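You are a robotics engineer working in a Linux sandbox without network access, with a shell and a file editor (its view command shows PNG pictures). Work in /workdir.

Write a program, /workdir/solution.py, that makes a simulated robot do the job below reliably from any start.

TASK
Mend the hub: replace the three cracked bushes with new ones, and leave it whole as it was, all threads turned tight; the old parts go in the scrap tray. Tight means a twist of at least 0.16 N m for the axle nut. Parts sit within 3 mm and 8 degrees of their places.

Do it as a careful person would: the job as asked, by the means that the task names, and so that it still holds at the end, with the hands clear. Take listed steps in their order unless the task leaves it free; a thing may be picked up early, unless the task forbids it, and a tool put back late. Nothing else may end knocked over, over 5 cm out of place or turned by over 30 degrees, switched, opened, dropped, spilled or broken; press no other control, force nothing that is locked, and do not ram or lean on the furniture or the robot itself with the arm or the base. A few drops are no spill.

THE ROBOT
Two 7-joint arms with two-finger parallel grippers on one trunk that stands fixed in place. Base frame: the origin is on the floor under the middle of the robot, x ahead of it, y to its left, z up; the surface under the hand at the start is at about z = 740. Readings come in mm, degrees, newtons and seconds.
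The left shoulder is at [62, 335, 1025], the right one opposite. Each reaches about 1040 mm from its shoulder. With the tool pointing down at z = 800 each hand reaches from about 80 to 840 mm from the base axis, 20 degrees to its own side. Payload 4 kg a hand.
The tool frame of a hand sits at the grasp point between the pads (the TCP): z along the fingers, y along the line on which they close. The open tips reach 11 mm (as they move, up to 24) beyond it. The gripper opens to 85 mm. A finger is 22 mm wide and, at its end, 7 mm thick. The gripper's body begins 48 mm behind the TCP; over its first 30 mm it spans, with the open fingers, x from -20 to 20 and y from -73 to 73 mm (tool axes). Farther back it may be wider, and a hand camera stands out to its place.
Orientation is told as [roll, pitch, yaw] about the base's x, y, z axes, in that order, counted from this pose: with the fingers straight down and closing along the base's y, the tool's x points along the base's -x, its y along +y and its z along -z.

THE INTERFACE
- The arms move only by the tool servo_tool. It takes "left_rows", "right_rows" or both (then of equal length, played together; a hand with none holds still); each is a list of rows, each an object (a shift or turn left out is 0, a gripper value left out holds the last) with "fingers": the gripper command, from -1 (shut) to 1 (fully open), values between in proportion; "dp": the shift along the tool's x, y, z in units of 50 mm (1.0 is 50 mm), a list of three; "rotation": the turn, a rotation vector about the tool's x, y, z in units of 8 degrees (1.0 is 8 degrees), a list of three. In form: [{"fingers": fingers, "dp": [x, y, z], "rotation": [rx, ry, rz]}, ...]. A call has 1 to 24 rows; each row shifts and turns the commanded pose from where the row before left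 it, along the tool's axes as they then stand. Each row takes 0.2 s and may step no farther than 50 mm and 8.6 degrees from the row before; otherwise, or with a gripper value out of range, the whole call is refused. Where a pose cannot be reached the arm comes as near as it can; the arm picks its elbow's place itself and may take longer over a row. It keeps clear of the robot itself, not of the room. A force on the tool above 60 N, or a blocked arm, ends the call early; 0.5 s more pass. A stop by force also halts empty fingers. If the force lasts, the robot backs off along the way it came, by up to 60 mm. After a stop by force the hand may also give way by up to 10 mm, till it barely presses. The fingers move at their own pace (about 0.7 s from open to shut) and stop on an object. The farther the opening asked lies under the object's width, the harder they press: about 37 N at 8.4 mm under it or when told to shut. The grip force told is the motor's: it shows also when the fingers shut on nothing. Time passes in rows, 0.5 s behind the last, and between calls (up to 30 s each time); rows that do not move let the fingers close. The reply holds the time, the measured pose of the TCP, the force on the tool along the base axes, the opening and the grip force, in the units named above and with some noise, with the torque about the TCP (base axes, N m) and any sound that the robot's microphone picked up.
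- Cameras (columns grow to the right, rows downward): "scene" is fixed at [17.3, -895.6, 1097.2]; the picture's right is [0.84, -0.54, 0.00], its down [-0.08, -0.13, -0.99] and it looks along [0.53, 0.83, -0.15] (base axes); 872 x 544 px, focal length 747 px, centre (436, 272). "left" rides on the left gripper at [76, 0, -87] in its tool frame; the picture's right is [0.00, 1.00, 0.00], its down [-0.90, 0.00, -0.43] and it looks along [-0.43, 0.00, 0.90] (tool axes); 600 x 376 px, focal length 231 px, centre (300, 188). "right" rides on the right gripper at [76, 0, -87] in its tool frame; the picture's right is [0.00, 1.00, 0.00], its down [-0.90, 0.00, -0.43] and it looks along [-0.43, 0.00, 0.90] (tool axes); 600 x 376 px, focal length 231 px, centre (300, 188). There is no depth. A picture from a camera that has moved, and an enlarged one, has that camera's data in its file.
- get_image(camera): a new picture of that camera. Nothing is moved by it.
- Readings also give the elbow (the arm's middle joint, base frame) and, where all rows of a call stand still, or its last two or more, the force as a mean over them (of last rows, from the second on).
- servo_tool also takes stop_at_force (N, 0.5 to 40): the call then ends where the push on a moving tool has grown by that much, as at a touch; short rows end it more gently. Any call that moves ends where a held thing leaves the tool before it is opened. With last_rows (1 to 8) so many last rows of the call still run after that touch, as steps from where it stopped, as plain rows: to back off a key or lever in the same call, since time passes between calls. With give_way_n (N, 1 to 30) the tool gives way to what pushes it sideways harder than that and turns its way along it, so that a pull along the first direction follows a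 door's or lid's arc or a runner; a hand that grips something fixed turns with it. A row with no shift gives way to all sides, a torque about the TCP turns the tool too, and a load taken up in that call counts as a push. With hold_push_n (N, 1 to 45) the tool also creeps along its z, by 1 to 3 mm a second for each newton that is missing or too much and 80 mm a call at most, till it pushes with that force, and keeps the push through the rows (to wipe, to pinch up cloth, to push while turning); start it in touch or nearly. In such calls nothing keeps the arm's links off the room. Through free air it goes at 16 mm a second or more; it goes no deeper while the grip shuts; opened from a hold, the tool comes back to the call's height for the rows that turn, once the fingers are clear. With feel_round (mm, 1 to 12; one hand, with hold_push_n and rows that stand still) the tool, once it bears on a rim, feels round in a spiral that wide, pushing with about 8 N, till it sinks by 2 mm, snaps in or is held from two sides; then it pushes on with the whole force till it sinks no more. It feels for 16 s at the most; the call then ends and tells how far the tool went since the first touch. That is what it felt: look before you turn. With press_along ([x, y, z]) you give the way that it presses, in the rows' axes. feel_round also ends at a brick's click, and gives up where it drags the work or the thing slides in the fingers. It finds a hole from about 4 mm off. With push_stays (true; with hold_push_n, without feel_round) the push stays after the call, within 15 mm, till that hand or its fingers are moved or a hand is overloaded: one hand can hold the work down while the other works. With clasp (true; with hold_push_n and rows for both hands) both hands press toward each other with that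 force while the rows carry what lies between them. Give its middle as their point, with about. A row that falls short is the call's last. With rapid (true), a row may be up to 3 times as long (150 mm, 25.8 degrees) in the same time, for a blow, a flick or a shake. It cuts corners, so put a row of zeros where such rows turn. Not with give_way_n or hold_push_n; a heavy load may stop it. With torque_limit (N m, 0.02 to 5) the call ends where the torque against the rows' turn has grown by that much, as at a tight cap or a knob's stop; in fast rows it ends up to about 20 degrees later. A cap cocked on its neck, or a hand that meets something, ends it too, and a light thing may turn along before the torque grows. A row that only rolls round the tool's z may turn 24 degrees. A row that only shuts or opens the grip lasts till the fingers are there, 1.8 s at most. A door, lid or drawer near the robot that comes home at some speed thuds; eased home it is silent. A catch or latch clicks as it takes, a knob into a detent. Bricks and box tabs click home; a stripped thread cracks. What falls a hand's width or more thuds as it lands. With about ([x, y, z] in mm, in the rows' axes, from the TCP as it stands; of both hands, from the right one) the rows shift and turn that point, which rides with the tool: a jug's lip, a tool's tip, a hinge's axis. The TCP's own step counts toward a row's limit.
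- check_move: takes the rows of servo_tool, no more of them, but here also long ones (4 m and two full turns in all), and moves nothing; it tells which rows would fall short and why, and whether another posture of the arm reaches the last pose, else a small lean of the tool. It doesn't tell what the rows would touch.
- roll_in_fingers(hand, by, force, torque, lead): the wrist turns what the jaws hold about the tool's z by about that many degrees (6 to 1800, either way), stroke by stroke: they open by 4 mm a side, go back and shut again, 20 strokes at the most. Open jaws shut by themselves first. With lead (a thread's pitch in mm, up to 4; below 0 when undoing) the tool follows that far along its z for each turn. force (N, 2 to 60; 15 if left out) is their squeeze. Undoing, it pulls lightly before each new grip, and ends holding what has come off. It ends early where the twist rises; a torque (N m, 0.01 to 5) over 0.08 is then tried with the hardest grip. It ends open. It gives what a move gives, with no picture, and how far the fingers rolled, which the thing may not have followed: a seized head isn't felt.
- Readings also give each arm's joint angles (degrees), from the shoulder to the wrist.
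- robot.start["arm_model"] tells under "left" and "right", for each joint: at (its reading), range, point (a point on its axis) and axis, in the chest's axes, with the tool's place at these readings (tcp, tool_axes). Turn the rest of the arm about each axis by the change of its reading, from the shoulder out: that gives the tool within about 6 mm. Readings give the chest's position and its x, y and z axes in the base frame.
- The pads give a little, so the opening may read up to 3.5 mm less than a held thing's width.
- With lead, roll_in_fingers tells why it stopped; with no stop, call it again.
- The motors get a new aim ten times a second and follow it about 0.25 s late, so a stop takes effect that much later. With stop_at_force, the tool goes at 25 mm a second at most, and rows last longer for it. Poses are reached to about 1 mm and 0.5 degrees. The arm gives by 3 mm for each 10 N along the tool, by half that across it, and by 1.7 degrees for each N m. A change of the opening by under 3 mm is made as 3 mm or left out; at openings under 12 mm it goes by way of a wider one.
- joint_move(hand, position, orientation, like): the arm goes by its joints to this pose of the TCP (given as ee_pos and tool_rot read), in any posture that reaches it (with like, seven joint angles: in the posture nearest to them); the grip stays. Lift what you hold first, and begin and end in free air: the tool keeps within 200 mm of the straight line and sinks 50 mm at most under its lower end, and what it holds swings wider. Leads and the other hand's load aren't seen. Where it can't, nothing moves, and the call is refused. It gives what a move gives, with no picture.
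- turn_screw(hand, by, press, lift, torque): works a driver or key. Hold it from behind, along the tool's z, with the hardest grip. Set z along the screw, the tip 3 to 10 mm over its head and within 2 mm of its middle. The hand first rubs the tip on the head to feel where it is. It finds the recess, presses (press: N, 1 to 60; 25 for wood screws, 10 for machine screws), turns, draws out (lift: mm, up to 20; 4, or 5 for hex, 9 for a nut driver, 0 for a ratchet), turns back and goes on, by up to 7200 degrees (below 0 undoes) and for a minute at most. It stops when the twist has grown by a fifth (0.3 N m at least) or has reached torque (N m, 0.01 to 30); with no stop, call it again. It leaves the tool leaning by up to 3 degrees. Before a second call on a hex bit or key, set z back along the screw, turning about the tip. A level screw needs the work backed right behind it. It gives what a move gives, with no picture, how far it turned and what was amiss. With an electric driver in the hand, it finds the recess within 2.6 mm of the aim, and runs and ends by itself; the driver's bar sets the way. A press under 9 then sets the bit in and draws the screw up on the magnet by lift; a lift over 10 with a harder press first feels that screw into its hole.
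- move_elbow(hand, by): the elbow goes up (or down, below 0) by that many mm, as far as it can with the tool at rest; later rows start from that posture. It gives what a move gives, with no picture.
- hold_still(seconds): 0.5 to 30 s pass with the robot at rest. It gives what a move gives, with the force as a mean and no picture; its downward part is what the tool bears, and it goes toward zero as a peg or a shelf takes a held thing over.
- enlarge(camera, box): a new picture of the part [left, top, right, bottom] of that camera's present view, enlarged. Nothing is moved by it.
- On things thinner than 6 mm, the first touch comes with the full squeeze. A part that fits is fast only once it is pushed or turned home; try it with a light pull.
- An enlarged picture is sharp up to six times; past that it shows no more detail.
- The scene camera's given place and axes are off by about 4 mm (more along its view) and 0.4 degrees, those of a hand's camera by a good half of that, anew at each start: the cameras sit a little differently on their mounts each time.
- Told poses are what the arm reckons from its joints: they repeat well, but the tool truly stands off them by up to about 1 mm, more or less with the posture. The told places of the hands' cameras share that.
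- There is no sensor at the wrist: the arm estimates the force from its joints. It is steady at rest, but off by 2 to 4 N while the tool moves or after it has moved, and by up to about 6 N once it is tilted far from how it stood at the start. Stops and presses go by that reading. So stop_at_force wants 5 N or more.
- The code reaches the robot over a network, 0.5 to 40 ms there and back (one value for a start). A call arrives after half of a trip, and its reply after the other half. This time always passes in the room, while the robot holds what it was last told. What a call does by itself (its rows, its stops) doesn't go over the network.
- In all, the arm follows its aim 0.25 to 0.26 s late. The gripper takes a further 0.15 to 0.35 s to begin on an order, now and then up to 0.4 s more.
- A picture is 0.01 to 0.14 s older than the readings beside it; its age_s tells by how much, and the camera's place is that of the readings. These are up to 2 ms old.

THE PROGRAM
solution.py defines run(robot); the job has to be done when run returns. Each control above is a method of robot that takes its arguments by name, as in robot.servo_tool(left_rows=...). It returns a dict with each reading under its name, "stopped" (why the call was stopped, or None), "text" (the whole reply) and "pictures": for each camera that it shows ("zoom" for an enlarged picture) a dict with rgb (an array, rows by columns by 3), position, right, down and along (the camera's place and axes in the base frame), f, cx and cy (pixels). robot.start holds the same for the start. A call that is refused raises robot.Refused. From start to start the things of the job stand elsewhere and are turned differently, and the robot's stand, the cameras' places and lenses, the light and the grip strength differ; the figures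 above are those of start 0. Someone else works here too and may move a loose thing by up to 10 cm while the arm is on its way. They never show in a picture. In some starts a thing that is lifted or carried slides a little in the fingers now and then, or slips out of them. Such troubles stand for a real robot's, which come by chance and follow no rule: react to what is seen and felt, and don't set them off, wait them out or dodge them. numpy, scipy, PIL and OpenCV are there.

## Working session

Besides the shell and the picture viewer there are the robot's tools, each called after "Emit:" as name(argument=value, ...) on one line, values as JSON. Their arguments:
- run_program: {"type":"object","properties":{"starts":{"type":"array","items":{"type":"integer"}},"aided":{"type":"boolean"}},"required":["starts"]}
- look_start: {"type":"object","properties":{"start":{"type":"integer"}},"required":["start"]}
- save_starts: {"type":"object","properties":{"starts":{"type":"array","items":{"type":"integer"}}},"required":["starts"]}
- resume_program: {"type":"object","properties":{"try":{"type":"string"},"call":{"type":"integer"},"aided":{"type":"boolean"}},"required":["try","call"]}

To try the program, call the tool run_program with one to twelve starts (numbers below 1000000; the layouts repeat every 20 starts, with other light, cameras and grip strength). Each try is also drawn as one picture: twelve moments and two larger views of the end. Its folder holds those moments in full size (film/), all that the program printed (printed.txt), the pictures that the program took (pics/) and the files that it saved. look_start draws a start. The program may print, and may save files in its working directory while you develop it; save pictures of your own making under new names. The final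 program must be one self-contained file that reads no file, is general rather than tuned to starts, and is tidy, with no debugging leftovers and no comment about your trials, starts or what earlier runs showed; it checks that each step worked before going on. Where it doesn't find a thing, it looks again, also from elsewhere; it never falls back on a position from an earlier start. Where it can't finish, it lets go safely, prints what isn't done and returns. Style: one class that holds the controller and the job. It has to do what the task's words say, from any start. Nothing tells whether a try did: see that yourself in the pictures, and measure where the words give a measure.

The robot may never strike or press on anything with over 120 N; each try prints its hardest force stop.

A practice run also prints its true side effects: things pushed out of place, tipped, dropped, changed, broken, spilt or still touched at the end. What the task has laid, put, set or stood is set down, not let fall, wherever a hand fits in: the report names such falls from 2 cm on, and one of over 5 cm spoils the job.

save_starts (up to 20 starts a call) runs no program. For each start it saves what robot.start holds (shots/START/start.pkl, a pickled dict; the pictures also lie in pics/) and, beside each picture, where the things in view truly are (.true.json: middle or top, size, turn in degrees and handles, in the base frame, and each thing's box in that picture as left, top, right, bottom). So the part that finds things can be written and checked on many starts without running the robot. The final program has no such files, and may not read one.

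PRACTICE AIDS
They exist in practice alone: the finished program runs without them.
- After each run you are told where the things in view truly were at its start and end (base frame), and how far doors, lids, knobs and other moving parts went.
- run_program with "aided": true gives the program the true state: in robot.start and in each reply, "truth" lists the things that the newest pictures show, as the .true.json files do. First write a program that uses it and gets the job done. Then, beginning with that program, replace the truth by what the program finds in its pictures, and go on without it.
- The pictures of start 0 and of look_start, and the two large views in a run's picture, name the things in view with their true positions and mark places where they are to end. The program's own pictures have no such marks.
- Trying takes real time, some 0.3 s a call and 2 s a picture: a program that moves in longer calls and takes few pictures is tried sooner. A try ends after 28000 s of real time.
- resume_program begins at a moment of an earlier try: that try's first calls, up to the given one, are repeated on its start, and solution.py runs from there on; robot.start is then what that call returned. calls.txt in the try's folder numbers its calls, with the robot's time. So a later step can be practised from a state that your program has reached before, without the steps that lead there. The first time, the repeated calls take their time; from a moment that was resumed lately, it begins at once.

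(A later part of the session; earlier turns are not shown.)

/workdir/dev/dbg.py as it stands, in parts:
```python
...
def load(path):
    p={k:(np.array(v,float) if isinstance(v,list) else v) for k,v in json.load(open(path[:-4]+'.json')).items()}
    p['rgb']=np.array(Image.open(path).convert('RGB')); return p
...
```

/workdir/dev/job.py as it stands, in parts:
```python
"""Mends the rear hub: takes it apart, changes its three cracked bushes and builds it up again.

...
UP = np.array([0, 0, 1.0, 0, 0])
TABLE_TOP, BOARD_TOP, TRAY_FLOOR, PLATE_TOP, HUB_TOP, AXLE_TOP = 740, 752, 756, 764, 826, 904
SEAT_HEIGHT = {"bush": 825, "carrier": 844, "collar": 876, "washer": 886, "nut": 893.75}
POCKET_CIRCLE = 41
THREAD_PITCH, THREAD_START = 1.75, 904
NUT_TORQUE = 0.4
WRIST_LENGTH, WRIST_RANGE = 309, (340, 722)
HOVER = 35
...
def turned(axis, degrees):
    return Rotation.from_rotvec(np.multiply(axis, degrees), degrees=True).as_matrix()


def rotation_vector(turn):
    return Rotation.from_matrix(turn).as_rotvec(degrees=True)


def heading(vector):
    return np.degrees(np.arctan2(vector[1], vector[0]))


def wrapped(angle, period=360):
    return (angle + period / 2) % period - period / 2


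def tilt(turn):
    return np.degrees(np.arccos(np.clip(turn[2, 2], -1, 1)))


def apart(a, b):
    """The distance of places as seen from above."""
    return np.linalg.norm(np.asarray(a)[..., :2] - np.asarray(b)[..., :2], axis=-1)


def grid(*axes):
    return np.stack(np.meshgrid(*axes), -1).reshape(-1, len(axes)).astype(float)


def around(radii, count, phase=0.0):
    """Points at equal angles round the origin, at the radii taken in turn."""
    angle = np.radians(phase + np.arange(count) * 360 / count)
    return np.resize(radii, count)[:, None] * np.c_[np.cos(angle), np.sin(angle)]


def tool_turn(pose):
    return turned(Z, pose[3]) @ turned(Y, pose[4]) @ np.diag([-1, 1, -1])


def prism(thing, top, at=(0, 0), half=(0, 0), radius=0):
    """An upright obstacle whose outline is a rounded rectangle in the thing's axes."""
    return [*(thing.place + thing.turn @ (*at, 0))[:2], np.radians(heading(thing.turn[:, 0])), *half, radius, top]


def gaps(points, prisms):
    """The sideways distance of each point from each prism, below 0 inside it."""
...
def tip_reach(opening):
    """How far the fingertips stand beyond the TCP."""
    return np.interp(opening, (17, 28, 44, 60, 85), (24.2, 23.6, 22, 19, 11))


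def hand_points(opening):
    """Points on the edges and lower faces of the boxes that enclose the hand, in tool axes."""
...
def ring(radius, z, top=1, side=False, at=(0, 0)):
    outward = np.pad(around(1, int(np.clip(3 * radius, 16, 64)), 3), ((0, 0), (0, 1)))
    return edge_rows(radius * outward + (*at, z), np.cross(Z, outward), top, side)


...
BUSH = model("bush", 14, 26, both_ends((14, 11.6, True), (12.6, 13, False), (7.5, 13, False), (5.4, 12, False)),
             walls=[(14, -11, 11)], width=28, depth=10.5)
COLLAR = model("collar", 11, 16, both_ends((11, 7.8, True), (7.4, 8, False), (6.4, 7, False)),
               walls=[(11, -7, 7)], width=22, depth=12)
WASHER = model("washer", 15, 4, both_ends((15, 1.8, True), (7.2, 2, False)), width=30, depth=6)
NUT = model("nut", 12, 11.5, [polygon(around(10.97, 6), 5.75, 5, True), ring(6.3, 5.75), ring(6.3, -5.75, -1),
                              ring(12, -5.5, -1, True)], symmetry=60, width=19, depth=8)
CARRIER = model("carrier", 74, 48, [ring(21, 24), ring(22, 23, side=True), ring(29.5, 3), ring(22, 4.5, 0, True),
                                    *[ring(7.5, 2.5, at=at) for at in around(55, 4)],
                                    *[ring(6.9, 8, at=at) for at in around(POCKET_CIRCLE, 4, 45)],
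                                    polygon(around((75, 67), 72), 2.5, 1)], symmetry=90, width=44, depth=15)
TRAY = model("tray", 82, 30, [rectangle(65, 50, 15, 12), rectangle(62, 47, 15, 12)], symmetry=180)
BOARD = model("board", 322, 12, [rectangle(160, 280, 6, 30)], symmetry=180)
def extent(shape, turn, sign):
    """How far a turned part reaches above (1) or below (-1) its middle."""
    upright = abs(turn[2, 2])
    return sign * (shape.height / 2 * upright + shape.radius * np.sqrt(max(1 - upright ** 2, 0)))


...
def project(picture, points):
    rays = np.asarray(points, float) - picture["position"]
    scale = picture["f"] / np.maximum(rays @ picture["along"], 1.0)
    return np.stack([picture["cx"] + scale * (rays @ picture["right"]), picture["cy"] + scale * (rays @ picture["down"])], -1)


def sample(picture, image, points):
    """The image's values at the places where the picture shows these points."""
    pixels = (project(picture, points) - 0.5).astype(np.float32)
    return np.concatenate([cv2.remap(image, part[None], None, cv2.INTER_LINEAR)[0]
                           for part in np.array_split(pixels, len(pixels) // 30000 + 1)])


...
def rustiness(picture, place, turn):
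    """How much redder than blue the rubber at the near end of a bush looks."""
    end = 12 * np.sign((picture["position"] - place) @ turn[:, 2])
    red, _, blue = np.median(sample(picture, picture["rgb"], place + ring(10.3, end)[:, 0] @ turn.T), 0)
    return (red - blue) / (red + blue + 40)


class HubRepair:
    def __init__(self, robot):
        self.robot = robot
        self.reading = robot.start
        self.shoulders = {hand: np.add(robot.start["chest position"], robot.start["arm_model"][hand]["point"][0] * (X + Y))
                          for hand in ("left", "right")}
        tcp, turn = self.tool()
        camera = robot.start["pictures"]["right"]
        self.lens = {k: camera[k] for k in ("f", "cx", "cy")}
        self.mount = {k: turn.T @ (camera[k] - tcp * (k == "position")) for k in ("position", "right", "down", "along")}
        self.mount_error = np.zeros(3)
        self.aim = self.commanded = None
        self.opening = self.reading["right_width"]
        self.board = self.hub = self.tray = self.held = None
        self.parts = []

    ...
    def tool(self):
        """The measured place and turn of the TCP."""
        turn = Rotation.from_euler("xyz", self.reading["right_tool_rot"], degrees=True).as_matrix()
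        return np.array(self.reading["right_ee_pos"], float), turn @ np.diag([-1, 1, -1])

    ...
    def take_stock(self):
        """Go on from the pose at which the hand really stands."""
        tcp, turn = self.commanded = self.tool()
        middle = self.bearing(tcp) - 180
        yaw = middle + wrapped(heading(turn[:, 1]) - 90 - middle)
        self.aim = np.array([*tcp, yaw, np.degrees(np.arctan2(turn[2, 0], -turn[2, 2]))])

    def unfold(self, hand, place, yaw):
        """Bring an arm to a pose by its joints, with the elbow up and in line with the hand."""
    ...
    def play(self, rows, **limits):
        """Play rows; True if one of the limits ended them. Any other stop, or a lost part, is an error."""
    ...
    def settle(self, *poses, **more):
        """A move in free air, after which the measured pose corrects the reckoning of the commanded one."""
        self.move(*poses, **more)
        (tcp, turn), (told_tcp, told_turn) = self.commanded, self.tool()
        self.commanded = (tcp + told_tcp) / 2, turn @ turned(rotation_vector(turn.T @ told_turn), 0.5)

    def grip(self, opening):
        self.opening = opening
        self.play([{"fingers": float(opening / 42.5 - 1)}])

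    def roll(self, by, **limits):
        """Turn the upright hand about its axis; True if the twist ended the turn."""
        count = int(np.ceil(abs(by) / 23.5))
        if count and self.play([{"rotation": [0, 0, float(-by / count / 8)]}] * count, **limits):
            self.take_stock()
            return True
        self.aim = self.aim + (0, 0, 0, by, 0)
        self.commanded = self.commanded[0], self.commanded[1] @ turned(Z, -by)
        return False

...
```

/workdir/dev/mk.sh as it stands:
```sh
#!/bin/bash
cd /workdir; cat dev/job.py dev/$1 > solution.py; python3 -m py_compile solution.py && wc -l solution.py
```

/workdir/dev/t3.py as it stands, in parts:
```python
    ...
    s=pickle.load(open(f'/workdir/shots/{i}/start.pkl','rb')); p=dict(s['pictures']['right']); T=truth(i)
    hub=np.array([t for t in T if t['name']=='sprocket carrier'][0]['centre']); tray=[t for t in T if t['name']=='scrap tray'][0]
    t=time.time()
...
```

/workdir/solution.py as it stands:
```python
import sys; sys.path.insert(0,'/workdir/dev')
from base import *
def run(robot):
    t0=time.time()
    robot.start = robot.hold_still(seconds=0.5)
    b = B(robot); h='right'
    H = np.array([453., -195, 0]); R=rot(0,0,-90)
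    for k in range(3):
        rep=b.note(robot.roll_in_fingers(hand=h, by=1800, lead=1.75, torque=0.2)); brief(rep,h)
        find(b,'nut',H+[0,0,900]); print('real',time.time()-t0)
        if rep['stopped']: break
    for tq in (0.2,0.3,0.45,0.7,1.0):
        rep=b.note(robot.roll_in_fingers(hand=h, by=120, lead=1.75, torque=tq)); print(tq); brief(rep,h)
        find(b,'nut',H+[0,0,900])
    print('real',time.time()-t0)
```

```bash
cd /workdir/dev && cat >> job.py <<'E'

    # Room for the hand

    def fixtures(self):
        """The surfaces on which a part can lie."""
        surfaces = [prism(self.board, BOARD_TOP, half=(160, 280)), prism(self.hub, PLATE_TOP, half=(75, 75)),
                    prism(self.hub, HUB_TOP, radius=71)]
        if self.tray.place is not None:
            surfaces.append(prism(self.tray, TRAY_FLOOR, half=(63, 48)))
        return surfaces

    def obstacles(self, skip=None):
        """All that the hand has to stay out of; behind the board leans a card, and beside it stands a basket."""
        prisms = self.fixtures() + [prism(self.hub, AXLE_TOP, radius=7), prism(self.hub, 760, (-140, -13), (27, 11)),
                                    prism(self.board, 845, (80, 485), (240, 150)), prism(self.board, 880, (80, 525), (240, 150))]
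        prisms += [prism(self.board, TABLE_TOP + 1.8 * (d + 5), (320 + d, 0), (150, 330)) for d in range(0, 150, 10)]
        if self.tray.place is not None:
            for side in (1, -1):
                prisms += [prism(self.tray, 783, (63.5 * side, 0), (1.5, 50)), prism(self.tray, 783, (0, 48.5 * side), (65, 1.5))]
        for part in self.parts:
            if part.place is None or part is skip or part is self.held:
                continue
            if part.shape is CARRIER:
                prisms += [prism(part, part.place[2] + 8, radius=75), prism(part, part.place[2] + 24, radius=22)]
            else:
                radius = part.shape.radius * (1 + 0.4 * np.sin(np.radians(tilt(part.turn))))
                prisms.append(prism(part, part.place[2] + extent(part.shape, part.turn, 1), radius=radius))
        return np.array(prisms)

    def outline(self, opening):
        """Points of the hand and of what it holds, in tool axes."""
        if not self.held:
            return hand_points(opening)
        offset, turn = self.held.hold
        shape = self.held.shape
        rims = np.concatenate([ring(shape.radius, z)[:, 0] for z in (1 - shape.height / 2, 0)])
        return np.vstack([hand_points(opening), offset + rims @ turn.T])

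    def reaches(self, pose):
        bearing = self.bearing(pose[:3])
        wrist = pose[:3] - WRIST_LENGTH * tool_turn(pose)[:, 2] - self.shoulders["right"]
        spans = np.linalg.norm([wrist, wrist + 2 * HOVER * Z], axis=1)
        return bearing - 340 <= pose[3] <= bearing - 20 and WRIST_RANGE[0] < spans.min() and spans.max() < WRIST_RANGE[1]

    def roomiest(self, poses, opening, target=None):
        """Of these poses one that the arm reaches with room to spare, little lean and a free view of the target."""
        prisms, outline, enough = self.obstacles(target), self.outline(opening), 12

        def room(points):
            tall = prisms[prisms[:, 6] > points[:, 2].min()]
            return np.where(points[:, 2:] < tall[:, 6], gaps(points, tall), enough).min(initial=enough)

        def cost(pose):
            return 0.25 * abs(pose[4] - usual_lean) + 0.005 * abs(pose[3] - self.aim[3])

        usual_lean, best, best_rating = poses[0][4], None, -np.inf
        for pose in sorted(filter(self.reaches, poses), key=cost):
            if enough - cost(pose) <= best_rating:
                break
            turn = tool_turn(pose)
            spare = room(pose[:3] + outline @ turn.T)
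            rating = spare - cost(pose)
            if target:
                camera = pose[:3] + turn @ self.mount["position"] + HOVER * Z
                rating -= 4 * (room(np.linspace(camera, target.place + Z * target.shape.height / 2, 25)[:-4]) < 3)
            if spare > 0 and rating > best_rating:
                best, best_rating = pose, rating
        return best

    def travel(self, goal, opening=None):
        """Go to a pose by the lowest arch that clears everything, loose things out of their known places included."""
        change = np.abs(goal - self.aim)
        if apart(goal, self.aim) < 12 and change[3:].sum() < 10:
            return self.settle(goal, opening=opening)
        way = np.linspace(self.aim, goal, int(max(apart(goal, self.aim) / 28, change[3:].sum() / 6.5)) + 2)
        prisms, outline = self.obstacles(), self.outline(max(opening or 0, self.reading["right_width"]))
        for k, pose in enumerate(way):
            points = pose[:3] + outline @ tool_turn(pose).T
            ground = np.where(gaps(points, prisms) < 20, prisms[:, 6], BOARD_TOP + 32).max(1)
            way[k, 2] += max((ground + 12 - points[:, 2]).max(), 0)
        for _ in range(len(way) ** 2):
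            way[1:-1, 2] = np.maximum(way[1:-1, 2], (way[:-2, 2] + way[2:, 2]) / 2)
        if way[0, 2] > self.aim[2] + 3:
            self.move(way[0], opening=opening)
        self.settle(*way[1:], opening=opening)
        if way[-1, 2] > goal[2]:
            self.settle(goal)

    # Finding things

    def overlook(self, shift=0, yaw=-180):
        """Hold the camera high over the hub, or to one side of it."""
        middle = self.hub.place if self.hub else np.array([500, -100, 0])
        pose = np.array([0, 0, 0, yaw, 8.0])
        pose[:3] = (middle[0], middle[1] + shift, 1170) - tool_turn(pose) @ self.mount["position"]
        (self.travel if self.hub else self.settle)(pose, opening=None if self.held else 85)

    def find_hub(self):
        for shift in (0, 120, -120):
            self.overlook(shift)
            picture = self.picture()
            place, turn, score = fit(picture, BOARD, np.array([500, -100, BOARD_TOP - 6.0]), LEVEL, [180 * X, 230 * Y], [15 * Z])
            supports = place + grid(np.arange(-100, 101, 3), np.arange(-220, 221, 3), [74]) @ turn.T
            sightings = spot(picture, CARRIER, supports, 1)
            if score > 0.5 and sightings and sightings[0][2] > 0.33:
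                self.board = SimpleNamespace(place=place, turn=turn)
                self.hub = SimpleNamespace(place=sightings[0][0], turn=turn)
                return sightings[0][1]
        raise RuntimeError("the hub is not to be seen")

    def find_tray(self):
        for shift in (0, 150, -150):
            self.overlook(shift)
            picture = self.picture()
            points = self.board.place + grid(np.arange(-240, 161, 4), np.arange(-380, 341, 4), [24]) @ self.board.turn.T
            red, green, blue = sample(picture, picture["rgb"], points).T.astype(float)
            points = points[(red > 2.2 * green) & (red > 2 * blue) & (np.abs(points - self.hub.place)[:, :2].max(1) > 90)]
            if len(points) > 200:
                guess = np.array([*np.median(points, 0)[:2], BOARD_TOP + TRAY.height / 2])
                place, turn, score = fit(picture, TRAY, guess, LEVEL, [30 * X, 30 * Y], [90 * Z])
                if score > 0.7:
                    self.tray.place, self.tray.turn = place, turn
                    return
        raise RuntimeError("the scrap tray is not to be seen")

    def sightings(self, thing, shift, yaw, near):
        """Things of this kind that one viewpoint shows, other than the known ones, from near a place outward."""
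        self.overlook(shift, yaw)
        cells = self.board.place + grid((-120, 70), (-270, 0, 270), [6]) @ self.board.turn.T
        surfaces = np.array(self.fixtures())
        for cell in cells[np.argsort(apart(cells, near))]:
            supports = cell + grid(np.arange(-100, 100, 2.5), np.arange(-140, 140, 2.5), [0]) @ self.board.turn.T
            supports[:, 2] = np.where(gaps(supports, surfaces) < 0, surfaces[:, 6], TABLE_TOP).max(1)
            picture = self.picture(cell, 110 + thing.shape.radius)
            for place, turn, score in sorted(spot(picture, thing.shape, supports, 6), key=lambda found: -found[2]):
                taken = any(part is not thing and part.place is not None and np.linalg.norm(part.place - place) < 15 for part in self.parts)
                if score > 0.45 and not taken and self.right_kind(thing, picture, place, turn):
                    yield place, turn

    def right_kind(self, thing, picture, place, turn):
        return thing.shape is not BUSH or (rustiness(picture, place, turn) > 0.15) == thing.cracked

    def look_at(self, thing, reach=10):
        """Measure a thing from close by; False if it is not within reach of where it is thought to be."""
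        shape = thing.shape
        picture = self.picture(thing.place, 1.2 * shape.radius + reach)
        spin = [10 * Z] if shape.symmetry or 45 < tilt(thing.turn) < 135 else []
        place, turn, score = fit(picture, shape, thing.place, thing.turn, [reach * X, reach * Y], spin)
        if score < 0.5 or not self.right_kind(thing, picture, place, turn):
            return False
        thing.place, thing.turn = place, turn
        return True

    def hover_over(self, thing):
        """Stand over a thing, ready to grasp it, and see whether it is there."""
        pose = self.grasp_pose(thing)
        if pose is None:
            return False
        self.travel(pose + HOVER * UP, opening=thing.shape.width + 12)
        return self.look_at(thing)

    def locate(self, thing):
        if thing.place is not None and self.hover_over(thing):
            return
        near, thing.place = self.hub.place if thing.place is None else thing.place, None
        for shift, yaw in ((0, -180), (170, -180), (-170, -180), (0, -90), (0, -270)):
            for thing.place, thing.turn in self.sightings(thing, shift, yaw, near):
                if self.hover_over(thing):
                    return
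                thing.place = None
                self.overlook(shift, yaw)
        raise RuntimeError(f"the {thing.name} is not to be found")

    def calibrate(self):
        """See the nut from three sides: what turns with the hand in these measures is the camera's mounting error."""
        pose = np.array([*self.hub.place[:2], AXLE_TOP + 45, self.bearing(self.hub.place) - 300, 0])
        self.travel(pose, opening=50)
        self.nut.place = self.seat(NUT)
        equations, measures = [], []
        for by in (0, 120, 120):
            self.roll(by)
            picture = self.picture(self.nut.place, 24)
            place, turn, _ = fit(picture, NUT, self.nut.place, self.nut.turn, [10 * X, 10 * Y], [30 * Z])
            ray = (place - picture["position"]) / np.linalg.norm(place - picture["position"])
            place, self.nut.turn, score = fit(picture, NUT, place, turn, [X, Y, 7 * ray], [2 * Z])
            if score < 0.5:
                raise RuntimeError("the nut is not to be seen on the axle")
            equations.append(np.c_[X, Y, -self.tool()[1]])
            measures.append(place - SEAT_HEIGHT["nut"] * Z)
        solution = np.linalg.lstsq(np.vstack(equations), np.concatenate(measures), rcond=None)[0]
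        if np.abs(np.vstack(equations) @ solution - np.concatenate(measures)).max() > 1.2:
            raise RuntimeError("the views of the nut disagree")
        self.hub.place[:2] = solution[:2]
        self.mount_error += solution[2:]
        for part in (self.carrier, self.collar, self.washer, self.nut):
            part.place = self.seat(part.shape)

    def seat(self, shape, offset=(0, 0)):
        return np.array([*(self.hub.place[:2] + offset), SEAT_HEIGHT[shape.name]])

    # Handling

    def grasp_pose(self, thing):
        """A pose from which to grip a thing, or None. What is not upright is taken leaning, so that it can be stood up."""
        shape, axis = thing.shape, thing.turn[:, 2]
        lying = 45 < tilt(thing.turn) < 135
        if lying:
            yaws = heading(-axis) + np.arange(-720, 361, 360 if shape is NUT else 180)
            leans = (-30, -35, -20, -10, 0, 15, 30)
        else:
            yaws = heading(thing.turn[:, 1]) + 90 * (shape is NUT) + 90 + np.arange(-720, 361, shape.symmetry or 15)
            yaws = yaws if shape.symmetry else self.aim[3] + np.arange(-360, 361, 15)
            leans = (-30,) if shape is NUT and axis[2] < 0 else (0, 8, -8, 16, -16, 28, -28)
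        poses = []
        for lean, yaw in grid(leans, yaws):
            pose = np.array([0, 0, 0, yaw, lean])
            turn = tool_turn(pose)
            if lying:
                contact, beyond = thing.place + turned(Z, yaw) @ X * -0.15 * shape.height, 4.5
            else:
                depth = min(shape.depth * (1 + (abs(lean) > 20)), shape.height + 2 * self.on_axle(thing) - 0.5)
                contact = thing.place + Z * (shape.height - depth) / 2
                beyond = (depth / 2 - 11 * abs(turn[2, 0])) / -turn[2, 2]
            pose[:3] = contact + turn[:, 2] * (beyond - tip_reach(shape.width))
            poses.append(pose)
        return self.roomiest(poses, shape.width + 12, thing)

    def on_axle(self, thing):
        return apart(thing.place, self.hub.place) < 5

    def pick_up(self, thing):
        if self.held is thing:
            return
        self.locate(thing)
        pose, width = self.grasp_pose(thing), thing.shape.width
        if pose is None:
            raise RuntimeError(f"there is no room to grasp the {thing.name}")
        self.travel(pose + HOVER * UP)
        if self.move(pose + 6 * UP, step=5, stop_at_force=8):
            raise RuntimeError(f"the fingers met something over the {thing.name}")
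        self.move(pose, step=2, stop_at_force=6)
        self.grip(0)
        if abs(self.reading["right_width"] - width) > 3.5:
            self.grip(width + 12)
            raise RuntimeError(f"the fingers missed the {thing.name}")
        self.take(thing)
        self.move(self.aim + HOVER * UP, step=20)

    def take(self, thing):
        """Note that the fingers hold this thing, and how."""
        tcp, turn = self.tool()
        self.held, thing.hold = thing, (turn.T @ (thing.place - tcp) * (1, 0, 1), turn.T @ thing.turn)

    def held_pose(self):
        tcp, turn = self.tool()
        return tcp + turn @ self.held.hold[0], turn @ self.held.hold[1]

    def gauge(self):
        """Measure how the held part sits in the fingers; False if it has moved out of recognition."""
        shape, (place, turn), (tcp, axes) = self.held.shape, self.held_pose(), self.tool()
        picture = self.picture(place, 1.2 * shape.radius + 7)
        spin = [3 * turn[:, 2]] if shape is CARRIER else []
        place, turn, score = fit(picture, shape, place, turn, axes.T * [[6], [0.6], [6]], [15 * axes[:, 1], *spin])
        if score > 0.4:
            self.held.hold = axes.T @ (place - tcp), axes.T @ turn
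        return score > 0.4

    def carrying(self, place, yaw):
        """The pose that holds the part at this place, as nearly upright as the hand can lean."""
        offset, turn = self.held.hold
        lean = np.degrees(np.arctan2(turn[0, 2], -turn[2, 2]))
        lean = wrapped(lean - 60) + 60 if self.held.shape in (NUT, CARRIER) else wrapped(lean - 35, 180) + 35
        pose = np.array([0, 0, 0, yaw, np.clip(lean, -30, 55)])
        pose[:3] = place - tool_turn(pose) @ offset
        return pose

    def release(self):
        thing, self.held = self.held, None
        self.grip(thing.shape.width + 12)
        self.move(self.aim + HOVER * UP, step=20)

    def resting_pose(self, spots, level):
        """A pose that rests the held part on the first of these spots where there is room, or None."""
        shape = self.held.shape
        for place in spots:
            poses = [self.carrying(place * (X + Y), yaw) for yaw in self.aim[3] + np.arange(-330, 331, 15)]
            rise = level - extent(shape, tool_turn(poses[0]) @ self.held.hold[1], -1)
            pose = self.roomiest([pose + rise * UP for pose in poses], shape.width + 12)
            if pose is not None:
                return pose

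    def set_down(self, pose):
        """Lower the held part till it touches, let go and see it lie there."""
        thing = self.held
        self.move(pose + 8 * UP, step=5, stop_at_force=8) or self.move(pose - 6 * UP, step=1.5, stop_at_force=6)
        if self.aim[2] > pose[2] + 7:
            raise RuntimeError(f"something is in the way of the {thing.name}")
        place, turn = self.held_pose()
        level = (pose[:3] + tool_turn(pose) @ thing.hold[0])[2] + extent(thing.shape, turn, -1)
        thing.turn = self.at_rest(thing.shape, turn)
        thing.place = np.array([*place[:2], level - extent(thing.shape, thing.turn, -1)])
        self.release()

    def at_rest(self, shape, turn):
        """The turn into which a part settles when it is let go."""
        if 45 < tilt(turn) < 135:
            return turned(Z, heading(turn[:, 2])) @ turned(Y, 90)
        return turned(Z, heading(turn[:, 1]) - 90) @ turned(Y, 180 * (shape is NUT and turn[2, 2] < 0))

    def put_aside(self, thing):
        """Lay a part on a free spot of the board, on the side of the right arm."""
        self.pick_up(thing)
        shape, prisms = thing.shape, self.obstacles()
        margin = shape.radius + 14
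        spots = self.board.place + grid(np.arange(margin - 160, 160 - margin, 12), np.arange(margin - 280, 280 - margin, 12), [0]) @ self.board.turn.T
        free = gaps(spots, prisms[prisms[:, 6] > BOARD_TOP]).min(1) - shape.radius
        wish = self.hub.place + self.board.turn @ ((20, -190, 0) if shape is CARRIER else (-150, -110, 0))
        order = np.argsort(apart(spots, wish) - 10 * np.minimum(free, 36))
        pose = self.resting_pose(spots[order][free[order] > 12], BOARD_TOP)
        if pose is None:
            raise RuntimeError(f"there is no free spot for the {thing.name}")
        self.travel(pose + HOVER * UP)
        self.gauge()
        self.set_down(pose)

    def scrap(self, bush):
        """Set an old bush down in the tray."""
        self.pick_up(bush)
        prisms = self.obstacles()
        spots = self.tray.place + grid((-36, 36, 0), (0, 22, -22), [0]) @ self.tray.turn.T
        spots = spots[gaps(spots, prisms[prisms[:, 6] > TRAY_FLOOR]).min(1) > BUSH.radius + 4]
        pose = self.resting_pose(spots, TRAY_FLOOR)
        if pose is None:
            raise RuntimeError("there is no room in the tray")
        self.travel(pose + 2 * HOVER * UP)
        self.set_down(pose)

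    def insert(self, seat, entry):
        """Bring the held part down onto its seat; entry is the height of what it has to slip over or into."""
        thing = self.held
        shape, clear = thing.shape, entry + thing.shape.height / 2 + 4 - seat[2]
        if shape is CARRIER:
            yaws = heading(self.pockets[0] - self.hub.place) - 45 - heading((tool_turn(np.zeros(5)) @ thing.hold[1])[:, 0])
            yaws = yaws + np.arange(-720, 361, 360)
        else:
            yaws = self.aim[3] + np.arange(-330, 331, 15)
        if shape is BUSH:
            pose = self.roomiest([self.carrying(seat + Z, yaw) for yaw in yaws], shape.width + 10)
        else:
            pose = min(filter(self.reaches, (self.carrying(seat, yaw) for yaw in yaws)), key=lambda p: abs(p[3] - self.aim[3]), default=None)
        if pose is None:
            raise RuntimeError(f"the hand can't bring the {thing.name} to its seat")
        self.travel(self.carrying(seat, pose[3]) + (clear + 10) * UP)
        for nudge in ((0, 0), (0, 0), *around(1.3, 4), *around(2.4, 6, 30)):
            if not self.gauge():
                raise RuntimeError(f"the {thing.name} sits askew in the fingers")
            pose = self.carrying(seat + (*nudge, 0), pose[3])
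            self.settle(pose + (clear + 3) * UP)
            self.settle(pose + clear * UP)
            self.move(pose - 4 * UP, step=1.5, stop_at_force=6)
            if self.held_pose()[0][2] < seat[2] + 3:
                return
            self.move(pose + (clear + 6) * UP, step=10)
        raise RuntimeError(f"the {thing.name} doesn't go onto its seat")

    def fetch_upright(self, thing):
        """Take a part so that it can be fitted; one that lies, or is hard to reach, is first stood on a free spot."""
        for _ in range(4):
            self.pick_up(thing)
            if abs(self.carrying(Z, 0)[4]) < 20:
                return
            self.put_aside(thing)
        raise RuntimeError(f"the {thing.name} won't stand upright")

    def mount(self, thing, seat):
        self.fetch_upright(thing)
        self.insert(seat, HUB_TOP if thing.shape is BUSH else AXLE_TOP)
        thing.place, thing.turn = seat, self.at_rest(thing.shape, self.held_pose()[1])
        self.release()
        if not self.look_at(thing) or apart(thing.place, seat) > 2.5:
            raise RuntimeError(f"the {thing.name} is not on its seat")

    # The nut

    def stroke(self, opening, rise, by, **limits):
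        """Set the fingers, shift the hand upward and turn it; True if the twist ended the turn."""
        self.opening = opening
        self.aim = self.aim + rise * UP
        self.commanded = self.commanded[0] + rise * Z, self.commanded[1]
        return self.roll(by, [{"fingers": float(opening / 42.5 - 1)}, {"dp": [0, 0, float(-rise / 50)]}], **limits)

    def wind_back(self, rise, sense):
        """With open fingers, go to the nut's flats from which the longest stroke in this sense can be made."""
        limit = self.bearing(self.hub.place) - 180 - 160 * sense
        self.stroke(NUT.width + 12, rise, sense * -60 * np.floor(sense * (self.aim[3] - limit) / 60 + 1e-6))
        return limit + 320 * sense - self.aim[3]

    def undo_nut(self):
        self.locate(self.nut)
        pose = self.grasp_pose(self.nut)
        self.travel(pose + HOVER * UP)
        if self.move(pose, step=4, stop_at_force=8):
            raise RuntimeError("the fingers met something over the nut")
        for _ in range(12):
            by = self.wind_back(0, 1)
            lead = THREAD_PITCH * by / 360
            self.stroke(0, lead, by)
            if abs(self.reading["right_width"] - NUT.width) > 2:
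                break
            self.nut.place = self.nut.place + Z * lead
            self.nut.turn = turned(Z, self.aim[3])
            if self.nut.place[2] > THREAD_START:
                start = self.aim
                self.take(self.nut)
                if not self.move(start + 9 * UP, step=1.5, stop_at_force=8):
                    return self.move(self.aim + 20 * UP, step=20)
                self.held = None
                self.move(start)
        self.grip(NUT.width + 12)
        raise RuntimeError("the nut doesn't come off")

    def do_up_nut(self):
        self.fetch_upright(self.nut)
        self.insert(np.array([*self.hub.place[:2], THREAD_START]), AXLE_TOP)
        self.nut.place, self.held = self.held_pose()[0], None
        by, push = self.bearing(self.hub.place) - 340 - self.aim[3], 1
        for _ in range(10):
            if self.stroke(0, THREAD_PITCH * by / 360 - push, by, torque_limit=0.25):
                break
            by = self.wind_back(push, -1)
        for _ in range(4):
            self.reading = self.robot.roll_in_fingers(hand="right", by=720, lead=THREAD_PITCH, torque=NUT_TORQUE)
            self.take_stock()
            if "torque asked" in (self.reading["stopped"] or ""):
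                break
        self.opening = self.reading["right_width"]
        self.move(self.aim + HOVER * UP, step=20)

    # The job

    def survey(self):
        self.unfold("left", (280, 500, 1100), 90)
        self.unfold("right", (420, -150, 1090), -180)
        turn = self.find_hub()

        def part(name, shape, cracked=False):
            self.parts.append(SimpleNamespace(name=name, shape=shape, cracked=cracked, place=None, turn=LEVEL, hold=None))
            return self.parts[-1]

        self.tray = SimpleNamespace(name="scrap tray", shape=TRAY, place=None, turn=LEVEL)
        self.carrier, self.collar, self.washer, self.nut = (part(s.name, s) for s in (CARRIER, COLLAR, WASHER, NUT))
        self.carrier.turn = turn
        for thing in self.parts:
            thing.place = self.seat(thing.shape)
        self.spares = [part("new bush", BUSH) for _ in range(3)]
        self.fitted = [part("bush", BUSH) for _ in range(4)]
        self.find_tray()
        probe = SimpleNamespace(shape=BUSH, cracked=False)
        for spare, (spare.place, spare.turn) in zip(self.spares, self.sightings(probe, 0, -180, self.hub.place)):
            pass

    def measure_carrier(self):
        self.locate(self.carrier)
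        self.pockets = [self.seat(BUSH, at) for at in around(POCKET_CIRCLE, 4, 45 + heading(self.carrier.turn[:, 0]))]

    def inspect_bushes(self):
        self.travel(np.array([*(self.hub.place[:2] - (40, 0)), 990, -180, 15]), opening=85)
        picture = self.picture(self.seat(BUSH), 65)
        rust = [rustiness(picture, pocket, LEVEL) for pocket in self.pockets]
        for bush, pocket, value in zip(self.fitted, self.pockets, rust):
            bush.place, bush.cracked = pocket, value > min(rust)
            bush.name = "cracked bush" if bush.cracked else "sound bush"

    def steps(self):
        yield "survey", self.survey
        yield "calibrate", self.calibrate
        yield "undo nut", self.undo_nut
        yield "nut aside", self.put_aside, self.nut
        yield "washer aside", self.put_aside, self.washer
        yield "collar aside", self.put_aside, self.collar
        yield "measure carrier", self.measure_carrier
        yield "carrier aside", self.put_aside, self.carrier
        yield "inspect", self.inspect_bushes
        cracked = [k for k in range(4) if self.fitted[k].cracked]
        for k in cracked:
            yield "scrap", self.scrap, self.fitted[k]
        for k, spare in zip(cracked, self.spares):
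            yield "new bush", self.mount, spare, self.pockets[k]
        for thing in (self.carrier, self.collar, self.washer):
            yield "mount " + thing.name, self.mount, thing, self.seat(thing.shape)
        yield "do up nut", self.do_up_nut
        yield "withdraw", self.overlook
E
python3 - <<'E'
import re
s=open('/workdir/dev/job.py').read()
s=s.replace('''    def roll(self, by, **limits):
        """Turn the upright hand about its axis; True if the twist ended the turn."""
        count = int(np.ceil(abs(by) / 23.5))
        if count and self.play([{"rotation": [0, 0, float(-by / count / 8)]}] * count, **limits):''','''    def roll(self, by, first=(), **limits):
        """Turn the upright hand about its axis, after some first rows; True if the twist ended the turn."""
        count = int(abs(by) / 23.5) + 1
        if self.play([*first, *[{"rotation": [0, 0, float(-by / count / 8)]}] * count], **limits):''')
s=s.replace("if self.held.shape in (NUT, CARRIER) else","if self.held.shape.symmetry else")
open('/workdir/dev/job.py','w').write(s)
E
cat > tail.py <<'E'


# ---- development harness
import pickle, time, sys, os
from PIL import Image as _Image
CFG = dict(stop=None, resume=None, skip=0)
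exec(open('/workdir/dev/cfg.py').read())
_fit = fit
LAST = {}
def _r(v, n=1): return np.round(np.asarray(v, float), n).tolist()
def fit(picture, shape, place, turn, shifts=(), turns=()):
    out = _fit(picture, shape, place, turn, shifts, turns)
    if sys._getframe(1).f_code.co_name != 'spot':
        tr = [t for t in picture.get('truth', []) if shape.name in t['name'] and 'centre' in t]
        note = ''
        if tr:
            t = min(tr, key=lambda t: np.linalg.norm(out[0] - t['centre']))
            note = f"| true-err {_r(out[0] - t['centre'])} tyaw {t['yaw']} ttilt {t['tilt']}"
        print(f"    fit#{picture.get('n')} {sys._getframe(1).f_code.co_name} {shape.name} {_r(out[0])} d {_r(out[0] - place)} yaw {heading(out[1][:, 1]) - 90:.1f} tilt {tilt(out[1]):.1f} score {out[2]:.2f} {note}")
        LAST.setdefault('fits', []).append((picture.get('n'), sys._getframe(1).f_code.co_name, shape.name, out, picture['position']))
    return out
_spot = spot
def spot(picture, shape, supports, count):
    out = _spot(picture, shape, supports, count)
    print(f"    spot#{picture.get('n')} {shape.name}", [(_r(p, 0), round(tilt(t)), round(float(s), 2), round(float(rustiness(picture, p, t)), 2)) for p, t, s in out if s > 0.3])
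    return out
class _Tap:
    def __init__(s, robot): s._r = robot; s.start = robot.start; s.Refused = robot.Refused; s.n = 0; s.rep = None; s.log = open('trace.txt', 'w')
    def __getattr__(s, name):
        f = getattr(s._r, name)
        def call(**kw):
            rep = f(**kw); s.n += 1; s.rep = rep
            if 'right_ee_pos' in rep:
                s.log.write(f"{s.n} {name} {len(kw.get('right_rows', []))} {[(k, v) for k, v in kw.items() if k != 'right_rows']} t {rep['t']} p {rep['right_ee_pos']} r {rep['right_tool_rot']} F {rep['right_force']} w {rep['right_width']} J {np.round(rep['right_joint angles']).astype(int).tolist()} {rep['stopped'] or ''}\n")
                s.log.flush()
            return rep
        return call
class Dev(HubRepair):
    def picture(self, *a):
        p = super().picture(*a); t = self.robot.rep.get('truth', [])
        p['truth'] = t['things'] if isinstance(t, dict) else t; p['n'] = self.robot.n
        return p
    def move(self, *poses, **kw):
        out = super().move(*poses, **kw)
        self.robot.log.write(f"      {sys._getframe(1).f_code.co_name} goal {_r(poses[-1])} err {_r(self.tool()[0] - poses[-1][:3])} {_r(rotation_vector(self.tool()[1] @ tool_turn(poses[-1]).T))}\n")
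        if out: print(f"    touch#{self.robot.n} in {sys._getframe(1).f_code.co_name} dz {self.aim[2] - poses[-1][2]:.1f} F {self.reading['right_force']}")
        return out
def run(robot):
    job = Dev(_Tap(robot)); t0 = time.time()
    if CFG['resume']:
        state = pickle.load(open(CFG['resume'], 'rb'))
        for p in state['parts'] + [state['tray']]: p.shape = globals()[p.shape.name.upper()]
        job.robot.n = state.pop('n'); CFG['skip'] = state.pop('k')
        job.__dict__.update(state)
    for k, (name, step, *args) in enumerate(job.steps()):
        if k < CFG['skip']: continue
        if k:
            state = {a: b for a, b in job.__dict__.items() if a != 'robot'}; state.update(n=job.robot.n, k=k)
            shapes = [(p, p.shape) for p in job.parts + [job.tray]]
            for p, s in shapes: p.shape = SimpleNamespace(name=s.name)
            pickle.dump(state, open(f'state{k}.pkl', 'wb'))
            for p, s in shapes: p.shape = s
        if k == CFG['stop']: break
        print(f"== {k} {name} call {job.robot.n} t {job.reading['t']} real {time.time() - t0:.0f}")
        for attempt in range(4):
            try:
                step(*args); break
            except RuntimeError as e:
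                print('  TROUBLE', job.robot.n, e)
        else:
            break
        if name == 'calibrate': print('  mount', _r(job.mount_error, 2), 'hub', _r(job.hub.place, 2))
    if 'extra' in CFG: CFG['extra'](job)
    print(f"end call {job.robot.n} t {job.reading['t']} real {time.time() - t0:.0f}")
    pickle.dump(LAST, open('fits.pkl', 'wb'))
E
cat > cfg.py <<'E'
CFG.update(stop=2)
def _extra(job):
    hub=job.hub.place
    for z,yaw,lean,off in ((935,-60,0,0),(960,-180,0,0),(935,-300,0,0),(940,-180,25,0),(940,-120,-25,0),(950,-240,-15,0)):
        job.travel(np.array([hub[0],hub[1],z,yaw,lean]),opening=85)
        job.picture(job.seat(NUT),24); job.picture(job.seat(CARRIER),85)
CFG['extra']=_extra
E
./mk.sh tail.py
```

```text
957 solution.py
```

Emit:
run_program(starts=[4,15], aided=true)

```text
start 4: the program ran to its end; ended at 54 s after 35 calls; force stops 0; side effects: none; picture: runs/014_start4/film.png
truly, at the start (base frame, mm): damper bush middle [653.0, 112.0, 765.0], turned 45.0 degrees; damper bush middle [663.0, 58.0, 765.0], turned 45.0 degrees; damper bush middle [673.0, -124.0, 765.0], turned -119.0 degrees; sprocket carrier middle [553.0, -95.0, 844.0], turned -90.0 degrees; axle collar middle [553.0, -95.0, 876.0], turned -90.0 degrees; thick washer middle [553.0, -95.0, 886.0], turned -90.0 degrees; axle nut middle [553.0, -95.0, 894.0], turned -90.0 degrees; scrap top [433.0, 100.0, 756.0], turned -90.0 degrees; scrap tray middle [433.0, 100.0, 767.0], turned -90.0 degrees; rear hub middle [553.0, -95.0, 828.0], turned -90.0 degrees; rear hub board middle [528.0, -95.0, 750.0], turned -90.0 degrees
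truly, at the end (base frame, mm): damper bush middle [653.0, 112.0, 765.0], turned 45.0 degrees; damper bush middle [663.0, 58.0, 765.0], turned 45.0 degrees; damper bush middle [673.0, -124.0, 765.0], turned -119.0 degrees; sprocket carrier middle [553.0, -95.0, 844.0], turned -90.0 degrees; axle collar middle [553.0, -95.0, 876.0], turned -90.0 degrees; thick washer middle [553.0, -95.0, 886.0], turned -90.0 degrees; axle nut middle [553.0, -95.0, 894.0], turned -90.0 degrees; scrap top [433.0, 100.0, 756.0], turned -90.0 degrees; rear hub middle [553.0, -95.0, 828.0], turned -90.0 degrees; rear hub board middle [528.0, -95.0, 750.0], turned -90.0 degrees; scrap tray middle [433.0, 100.0, 767.0], turned -90.0 degrees; rear hub leaflet middle [833.0, -120.0, 873.0], turned -83.0 degrees
== 0 survey call 0 t 0.0 real 0
    fit#4 find_hub board [526.1, -100.0, 746.0] d [26.1, -0.0, 0.0] yaw -0.4 tilt 0.0 score 0.66 | true-err [-1.9, -5.0, -4.0] tyaw -90.0 ttilt 0
    spot#4 carrier [([549.0, -100.0, 844.0], 0, 0.85, 0.08)]
    fit#6 find_tray tray [430.3, 94.4, 767.0] d [2.5, -2.5, 0.0] yaw 89.7 tilt 0.0 score 1.00 | true-err [-2.7, -5.6, 0.0] tyaw -90.0 ttilt 0
    spot#8 bush [([669.0, -129.0, 765.0], 0, 0.96, 0.07), ([550.0, -100.0, 839.0], 0, 0.73, 0.06), ([658.0, -123.0, 766.0], 90, 0.51, 0.27), ([576.0, -70.0, 840.0], 90, 0.44, 0.07), ([676.0, -104.0, 766.0], 90, 0.53, 0.19), ([665.0, -94.0, 766.0], 90, 0.43, 0.27)]
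    spot#9 bush [([423.0, -119.0, 766.0], 90, 0.57, 0.25), ([408.0, -119.0, 766.0], 90, 0.56, 0.25), ([399.0, -119.0, 766.0], 90, 0.46, 0.26), ([462.0, -161.0, 766.0], 90, 0.38, 0.29), ([464.0, -41.0, 766.0], 90, 0.33, 0.27), ([419.0, -144.0, 766.0], 90, 0.43, 0.27)]
    spot#10 bush [([649.0, 106.0, 765.0], 0, 0.97, 0.06), ([659.0, 52.0, 765.0], 0, 0.95, 0.06), ([660.0, 122.0, 766.0], 90, 0.54, 0.07), ([682.0, 40.0, 766.0], 90, 0.44, 0.27), ([656.0, 292.0, 754.0], 90, 0.58, 0.38), ([626.0, 119.0, 766.0], 90, 0.55, 0.22)]
== 1 calibrate call 10 t 17.1 real 12
    fit#13 calibrate nut [548.6, -93.9, 893.8] d [-0.4, 5.9, 0.0] yaw -0.9 tilt 0.0 score 0.88 | true-err [-4.4, 1.1, -0.2] tyaw -90.0 ttilt 0
    fit#13 calibrate nut [548.6, -94.2, 894.2] d [-0.0, -0.3, 0.5] yaw -0.6 tilt 0.0 score 0.89 | true-err [-4.4, 0.8, 0.2] tyaw -90.0 ttilt 0
    fit#15 calibrate nut [551.4, -99.8, 893.8] d [2.4, -0.0, 0.0] yaw -0.4 tilt 0.0 score 0.94 | true-err [-1.6, -4.8, -0.2] tyaw -90.0 ttilt 0
    fit#15 calibrate nut [551.3, -99.9, 893.5] d [-0.1, -0.1, -0.3] yaw -0.5 tilt 0.0 score 0.94 | true-err [-1.7, -4.9, -0.5] tyaw -90.0 ttilt 0
    fit#17 calibrate nut [554.5, -94.3, 893.8] d [5.5, 5.5, 0.0] yaw -0.2 tilt 0.0 score 0.90 | true-err [1.5, 0.7, -0.2] tyaw -90.0 ttilt 0
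    fit#17 calibrate nut [554.6, -94.3, 893.4] d [0.1, -0.1, -0.3] yaw 0.1 tilt 0.0 score 0.90 | true-err [1.6, 0.7, -0.6] tyaw -90.0 ttilt 0
  mount [1.69, -3.2, -0.04] hub [551.47, -96.16, 844.0]
end call 35 t 53.6 real 32

start 15: the program ran to its end; ended at 52 s after 34 calls; force stops 0; side effects: none; picture: runs/014_start15/film.png
truly, at the start (base frame, mm): damper bush middle [692.0, 162.0, 754.0], turned 0.0 degrees; damper bush middle [721.0, -178.0, 765.0], turned -160.0 degrees; damper bush middle [633.0, 152.0, 753.0], turned 74.0 degrees; sprocket carrier middle [603.0, -145.0, 844.0], turned -90.0 degrees; axle collar middle [603.0, -145.0, 876.0], turned -90.0 degrees; thick washer middle [603.0, -145.0, 886.0], turned -90.0 degrees; axle nut middle [603.0, -145.0, 894.0], turned -90.0 degrees; scrap top [507.0, 32.0, 756.0], turned -38.0 degrees; scrap tray middle [507.0, 32.0, 767.0], turned -38.0 degrees
truly, at the end (base frame, mm): damper bush middle [692.0, 162.0, 754.0], turned 0.0 degrees; damper bush middle [721.0, -178.0, 765.0], turned -160.0 degrees; damper bush middle [633.0, 152.0, 753.0], turned 74.0 degrees; sprocket carrier middle [603.0, -145.0, 844.0], turned -90.0 degrees; axle collar middle [603.0, -145.0, 876.0], turned -90.0 degrees; thick washer middle [603.0, -145.0, 886.0], turned -90.0 degrees; axle nut middle [603.0, -145.0, 894.0], turned -90.0 degrees; scrap top [507.0, 32.0, 756.0], turned -38.0 degrees; rear hub middle [603.0, -145.0, 828.0], turned -90.0 degrees; rear hub board middle [578.0, -145.0, 750.0], turned -90.0 degrees; scrap tray middle [507.0, 32.0, 767.0], turned -38.0 degrees; rear hub leaflet middle [872.0, -59.0, 873.0], turned -93.0 degrees
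== 0 survey call 0 t 0.0 real 0
    fit#4 find_hub board [578.7, -145.6, 746.0] d [78.7, -45.6, 0.0] yaw 0.1 tilt 0.0 score 0.59 | true-err [0.7, -0.6, -4.0] tyaw -90.0 ttilt 0
    spot#4 carrier [([603.0, -145.0, 844.0], 0, 0.64, 0.02)]
    fit#6 find_tray tray [510.1, 29.3, 767.0] d [3.5, -1.1, 0.0] yaw -38.3 tilt 0.0 score 1.06 | true-err [3.1, -2.7, 0.0] tyaw -38.0 ttilt 0
    spot#8 bush [([722.0, -178.0, 765.0], 0, 1.0, 0.02), ([604.0, -146.0, 839.0], 0, 0.72, 0.01), ([731.0, -154.0, 766.0], 90, 0.49, 0.19), ([663.0, -59.0, 766.0], 90, 0.42, 0.26), ([690.0, -201.0, 766.0], 90, 0.4, 0.21), ([570.0, -13.0, 766.0], 90, 0.4, 0.24)]
    spot#9 bush [([503.0, -8.0, 770.0], 90, 0.64, 0.45), ([519.0, -25.0, 770.0], 90, 0.63, 0.4), ([475.0, -164.0, 766.0], 90, 0.63, 0.21), ([358.0, -76.0, 754.0], 90, 0.55, 0.04), ([458.0, -164.0, 766.0], 90, 0.71, 0.22), ([356.0, -155.0, 754.0], 90, 0.57, 0.04)]
== 1 calibrate call 9 t 16.8 real 10
    fit#12 calibrate nut [603.3, -145.9, 893.8] d [-0.1, -1.2, 0.0] yaw -0.6 tilt 0.0 score 0.84 | true-err [0.3, -0.9, -0.2] tyaw -90.0 ttilt 0
    fit#12 calibrate nut [603.4, -145.7, 893.2] d [0.0, 0.2, -0.5] yaw -0.6 tilt 0.0 score 0.84 | true-err [0.4, -0.7, -0.8] tyaw -90.0 ttilt 0
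    fit#14 calibrate nut [604.7, -144.1, 893.8] d [1.3, 0.6, 0.0] yaw 0.5 tilt 0.0 score 0.96 | true-err [1.7, 0.9, -0.2] tyaw -90.0 ttilt 0
    fit#14 calibrate nut [604.4, -144.2, 893.2] d [-0.3, -0.1, -0.5] yaw 0.4 tilt 0.0 score 0.97 | true-err [1.4, 0.8, -0.8] tyaw -90.0 ttilt 0
    fit#16 calibrate nut [602.5, -143.9, 893.8] d [-1.0, 0.8, 0.0] yaw -0.5 tilt 0.0 score 0.89 | true-err [-0.5, 1.1, -0.2] tyaw -90.0 ttilt 0
    fit#16 calibrate nut [602.8, -144.2, 892.9] d [0.3, -0.3, -0.9] yaw -0.1 tilt 0.0 score 0.90 | true-err [-0.2, 0.8, -1.1] tyaw -90.0 ttilt 0
  mount [-0.97, 0.1, -0.64] hub [603.53, -144.68, 844.0]
end call 34 t 51.5 real 30
```

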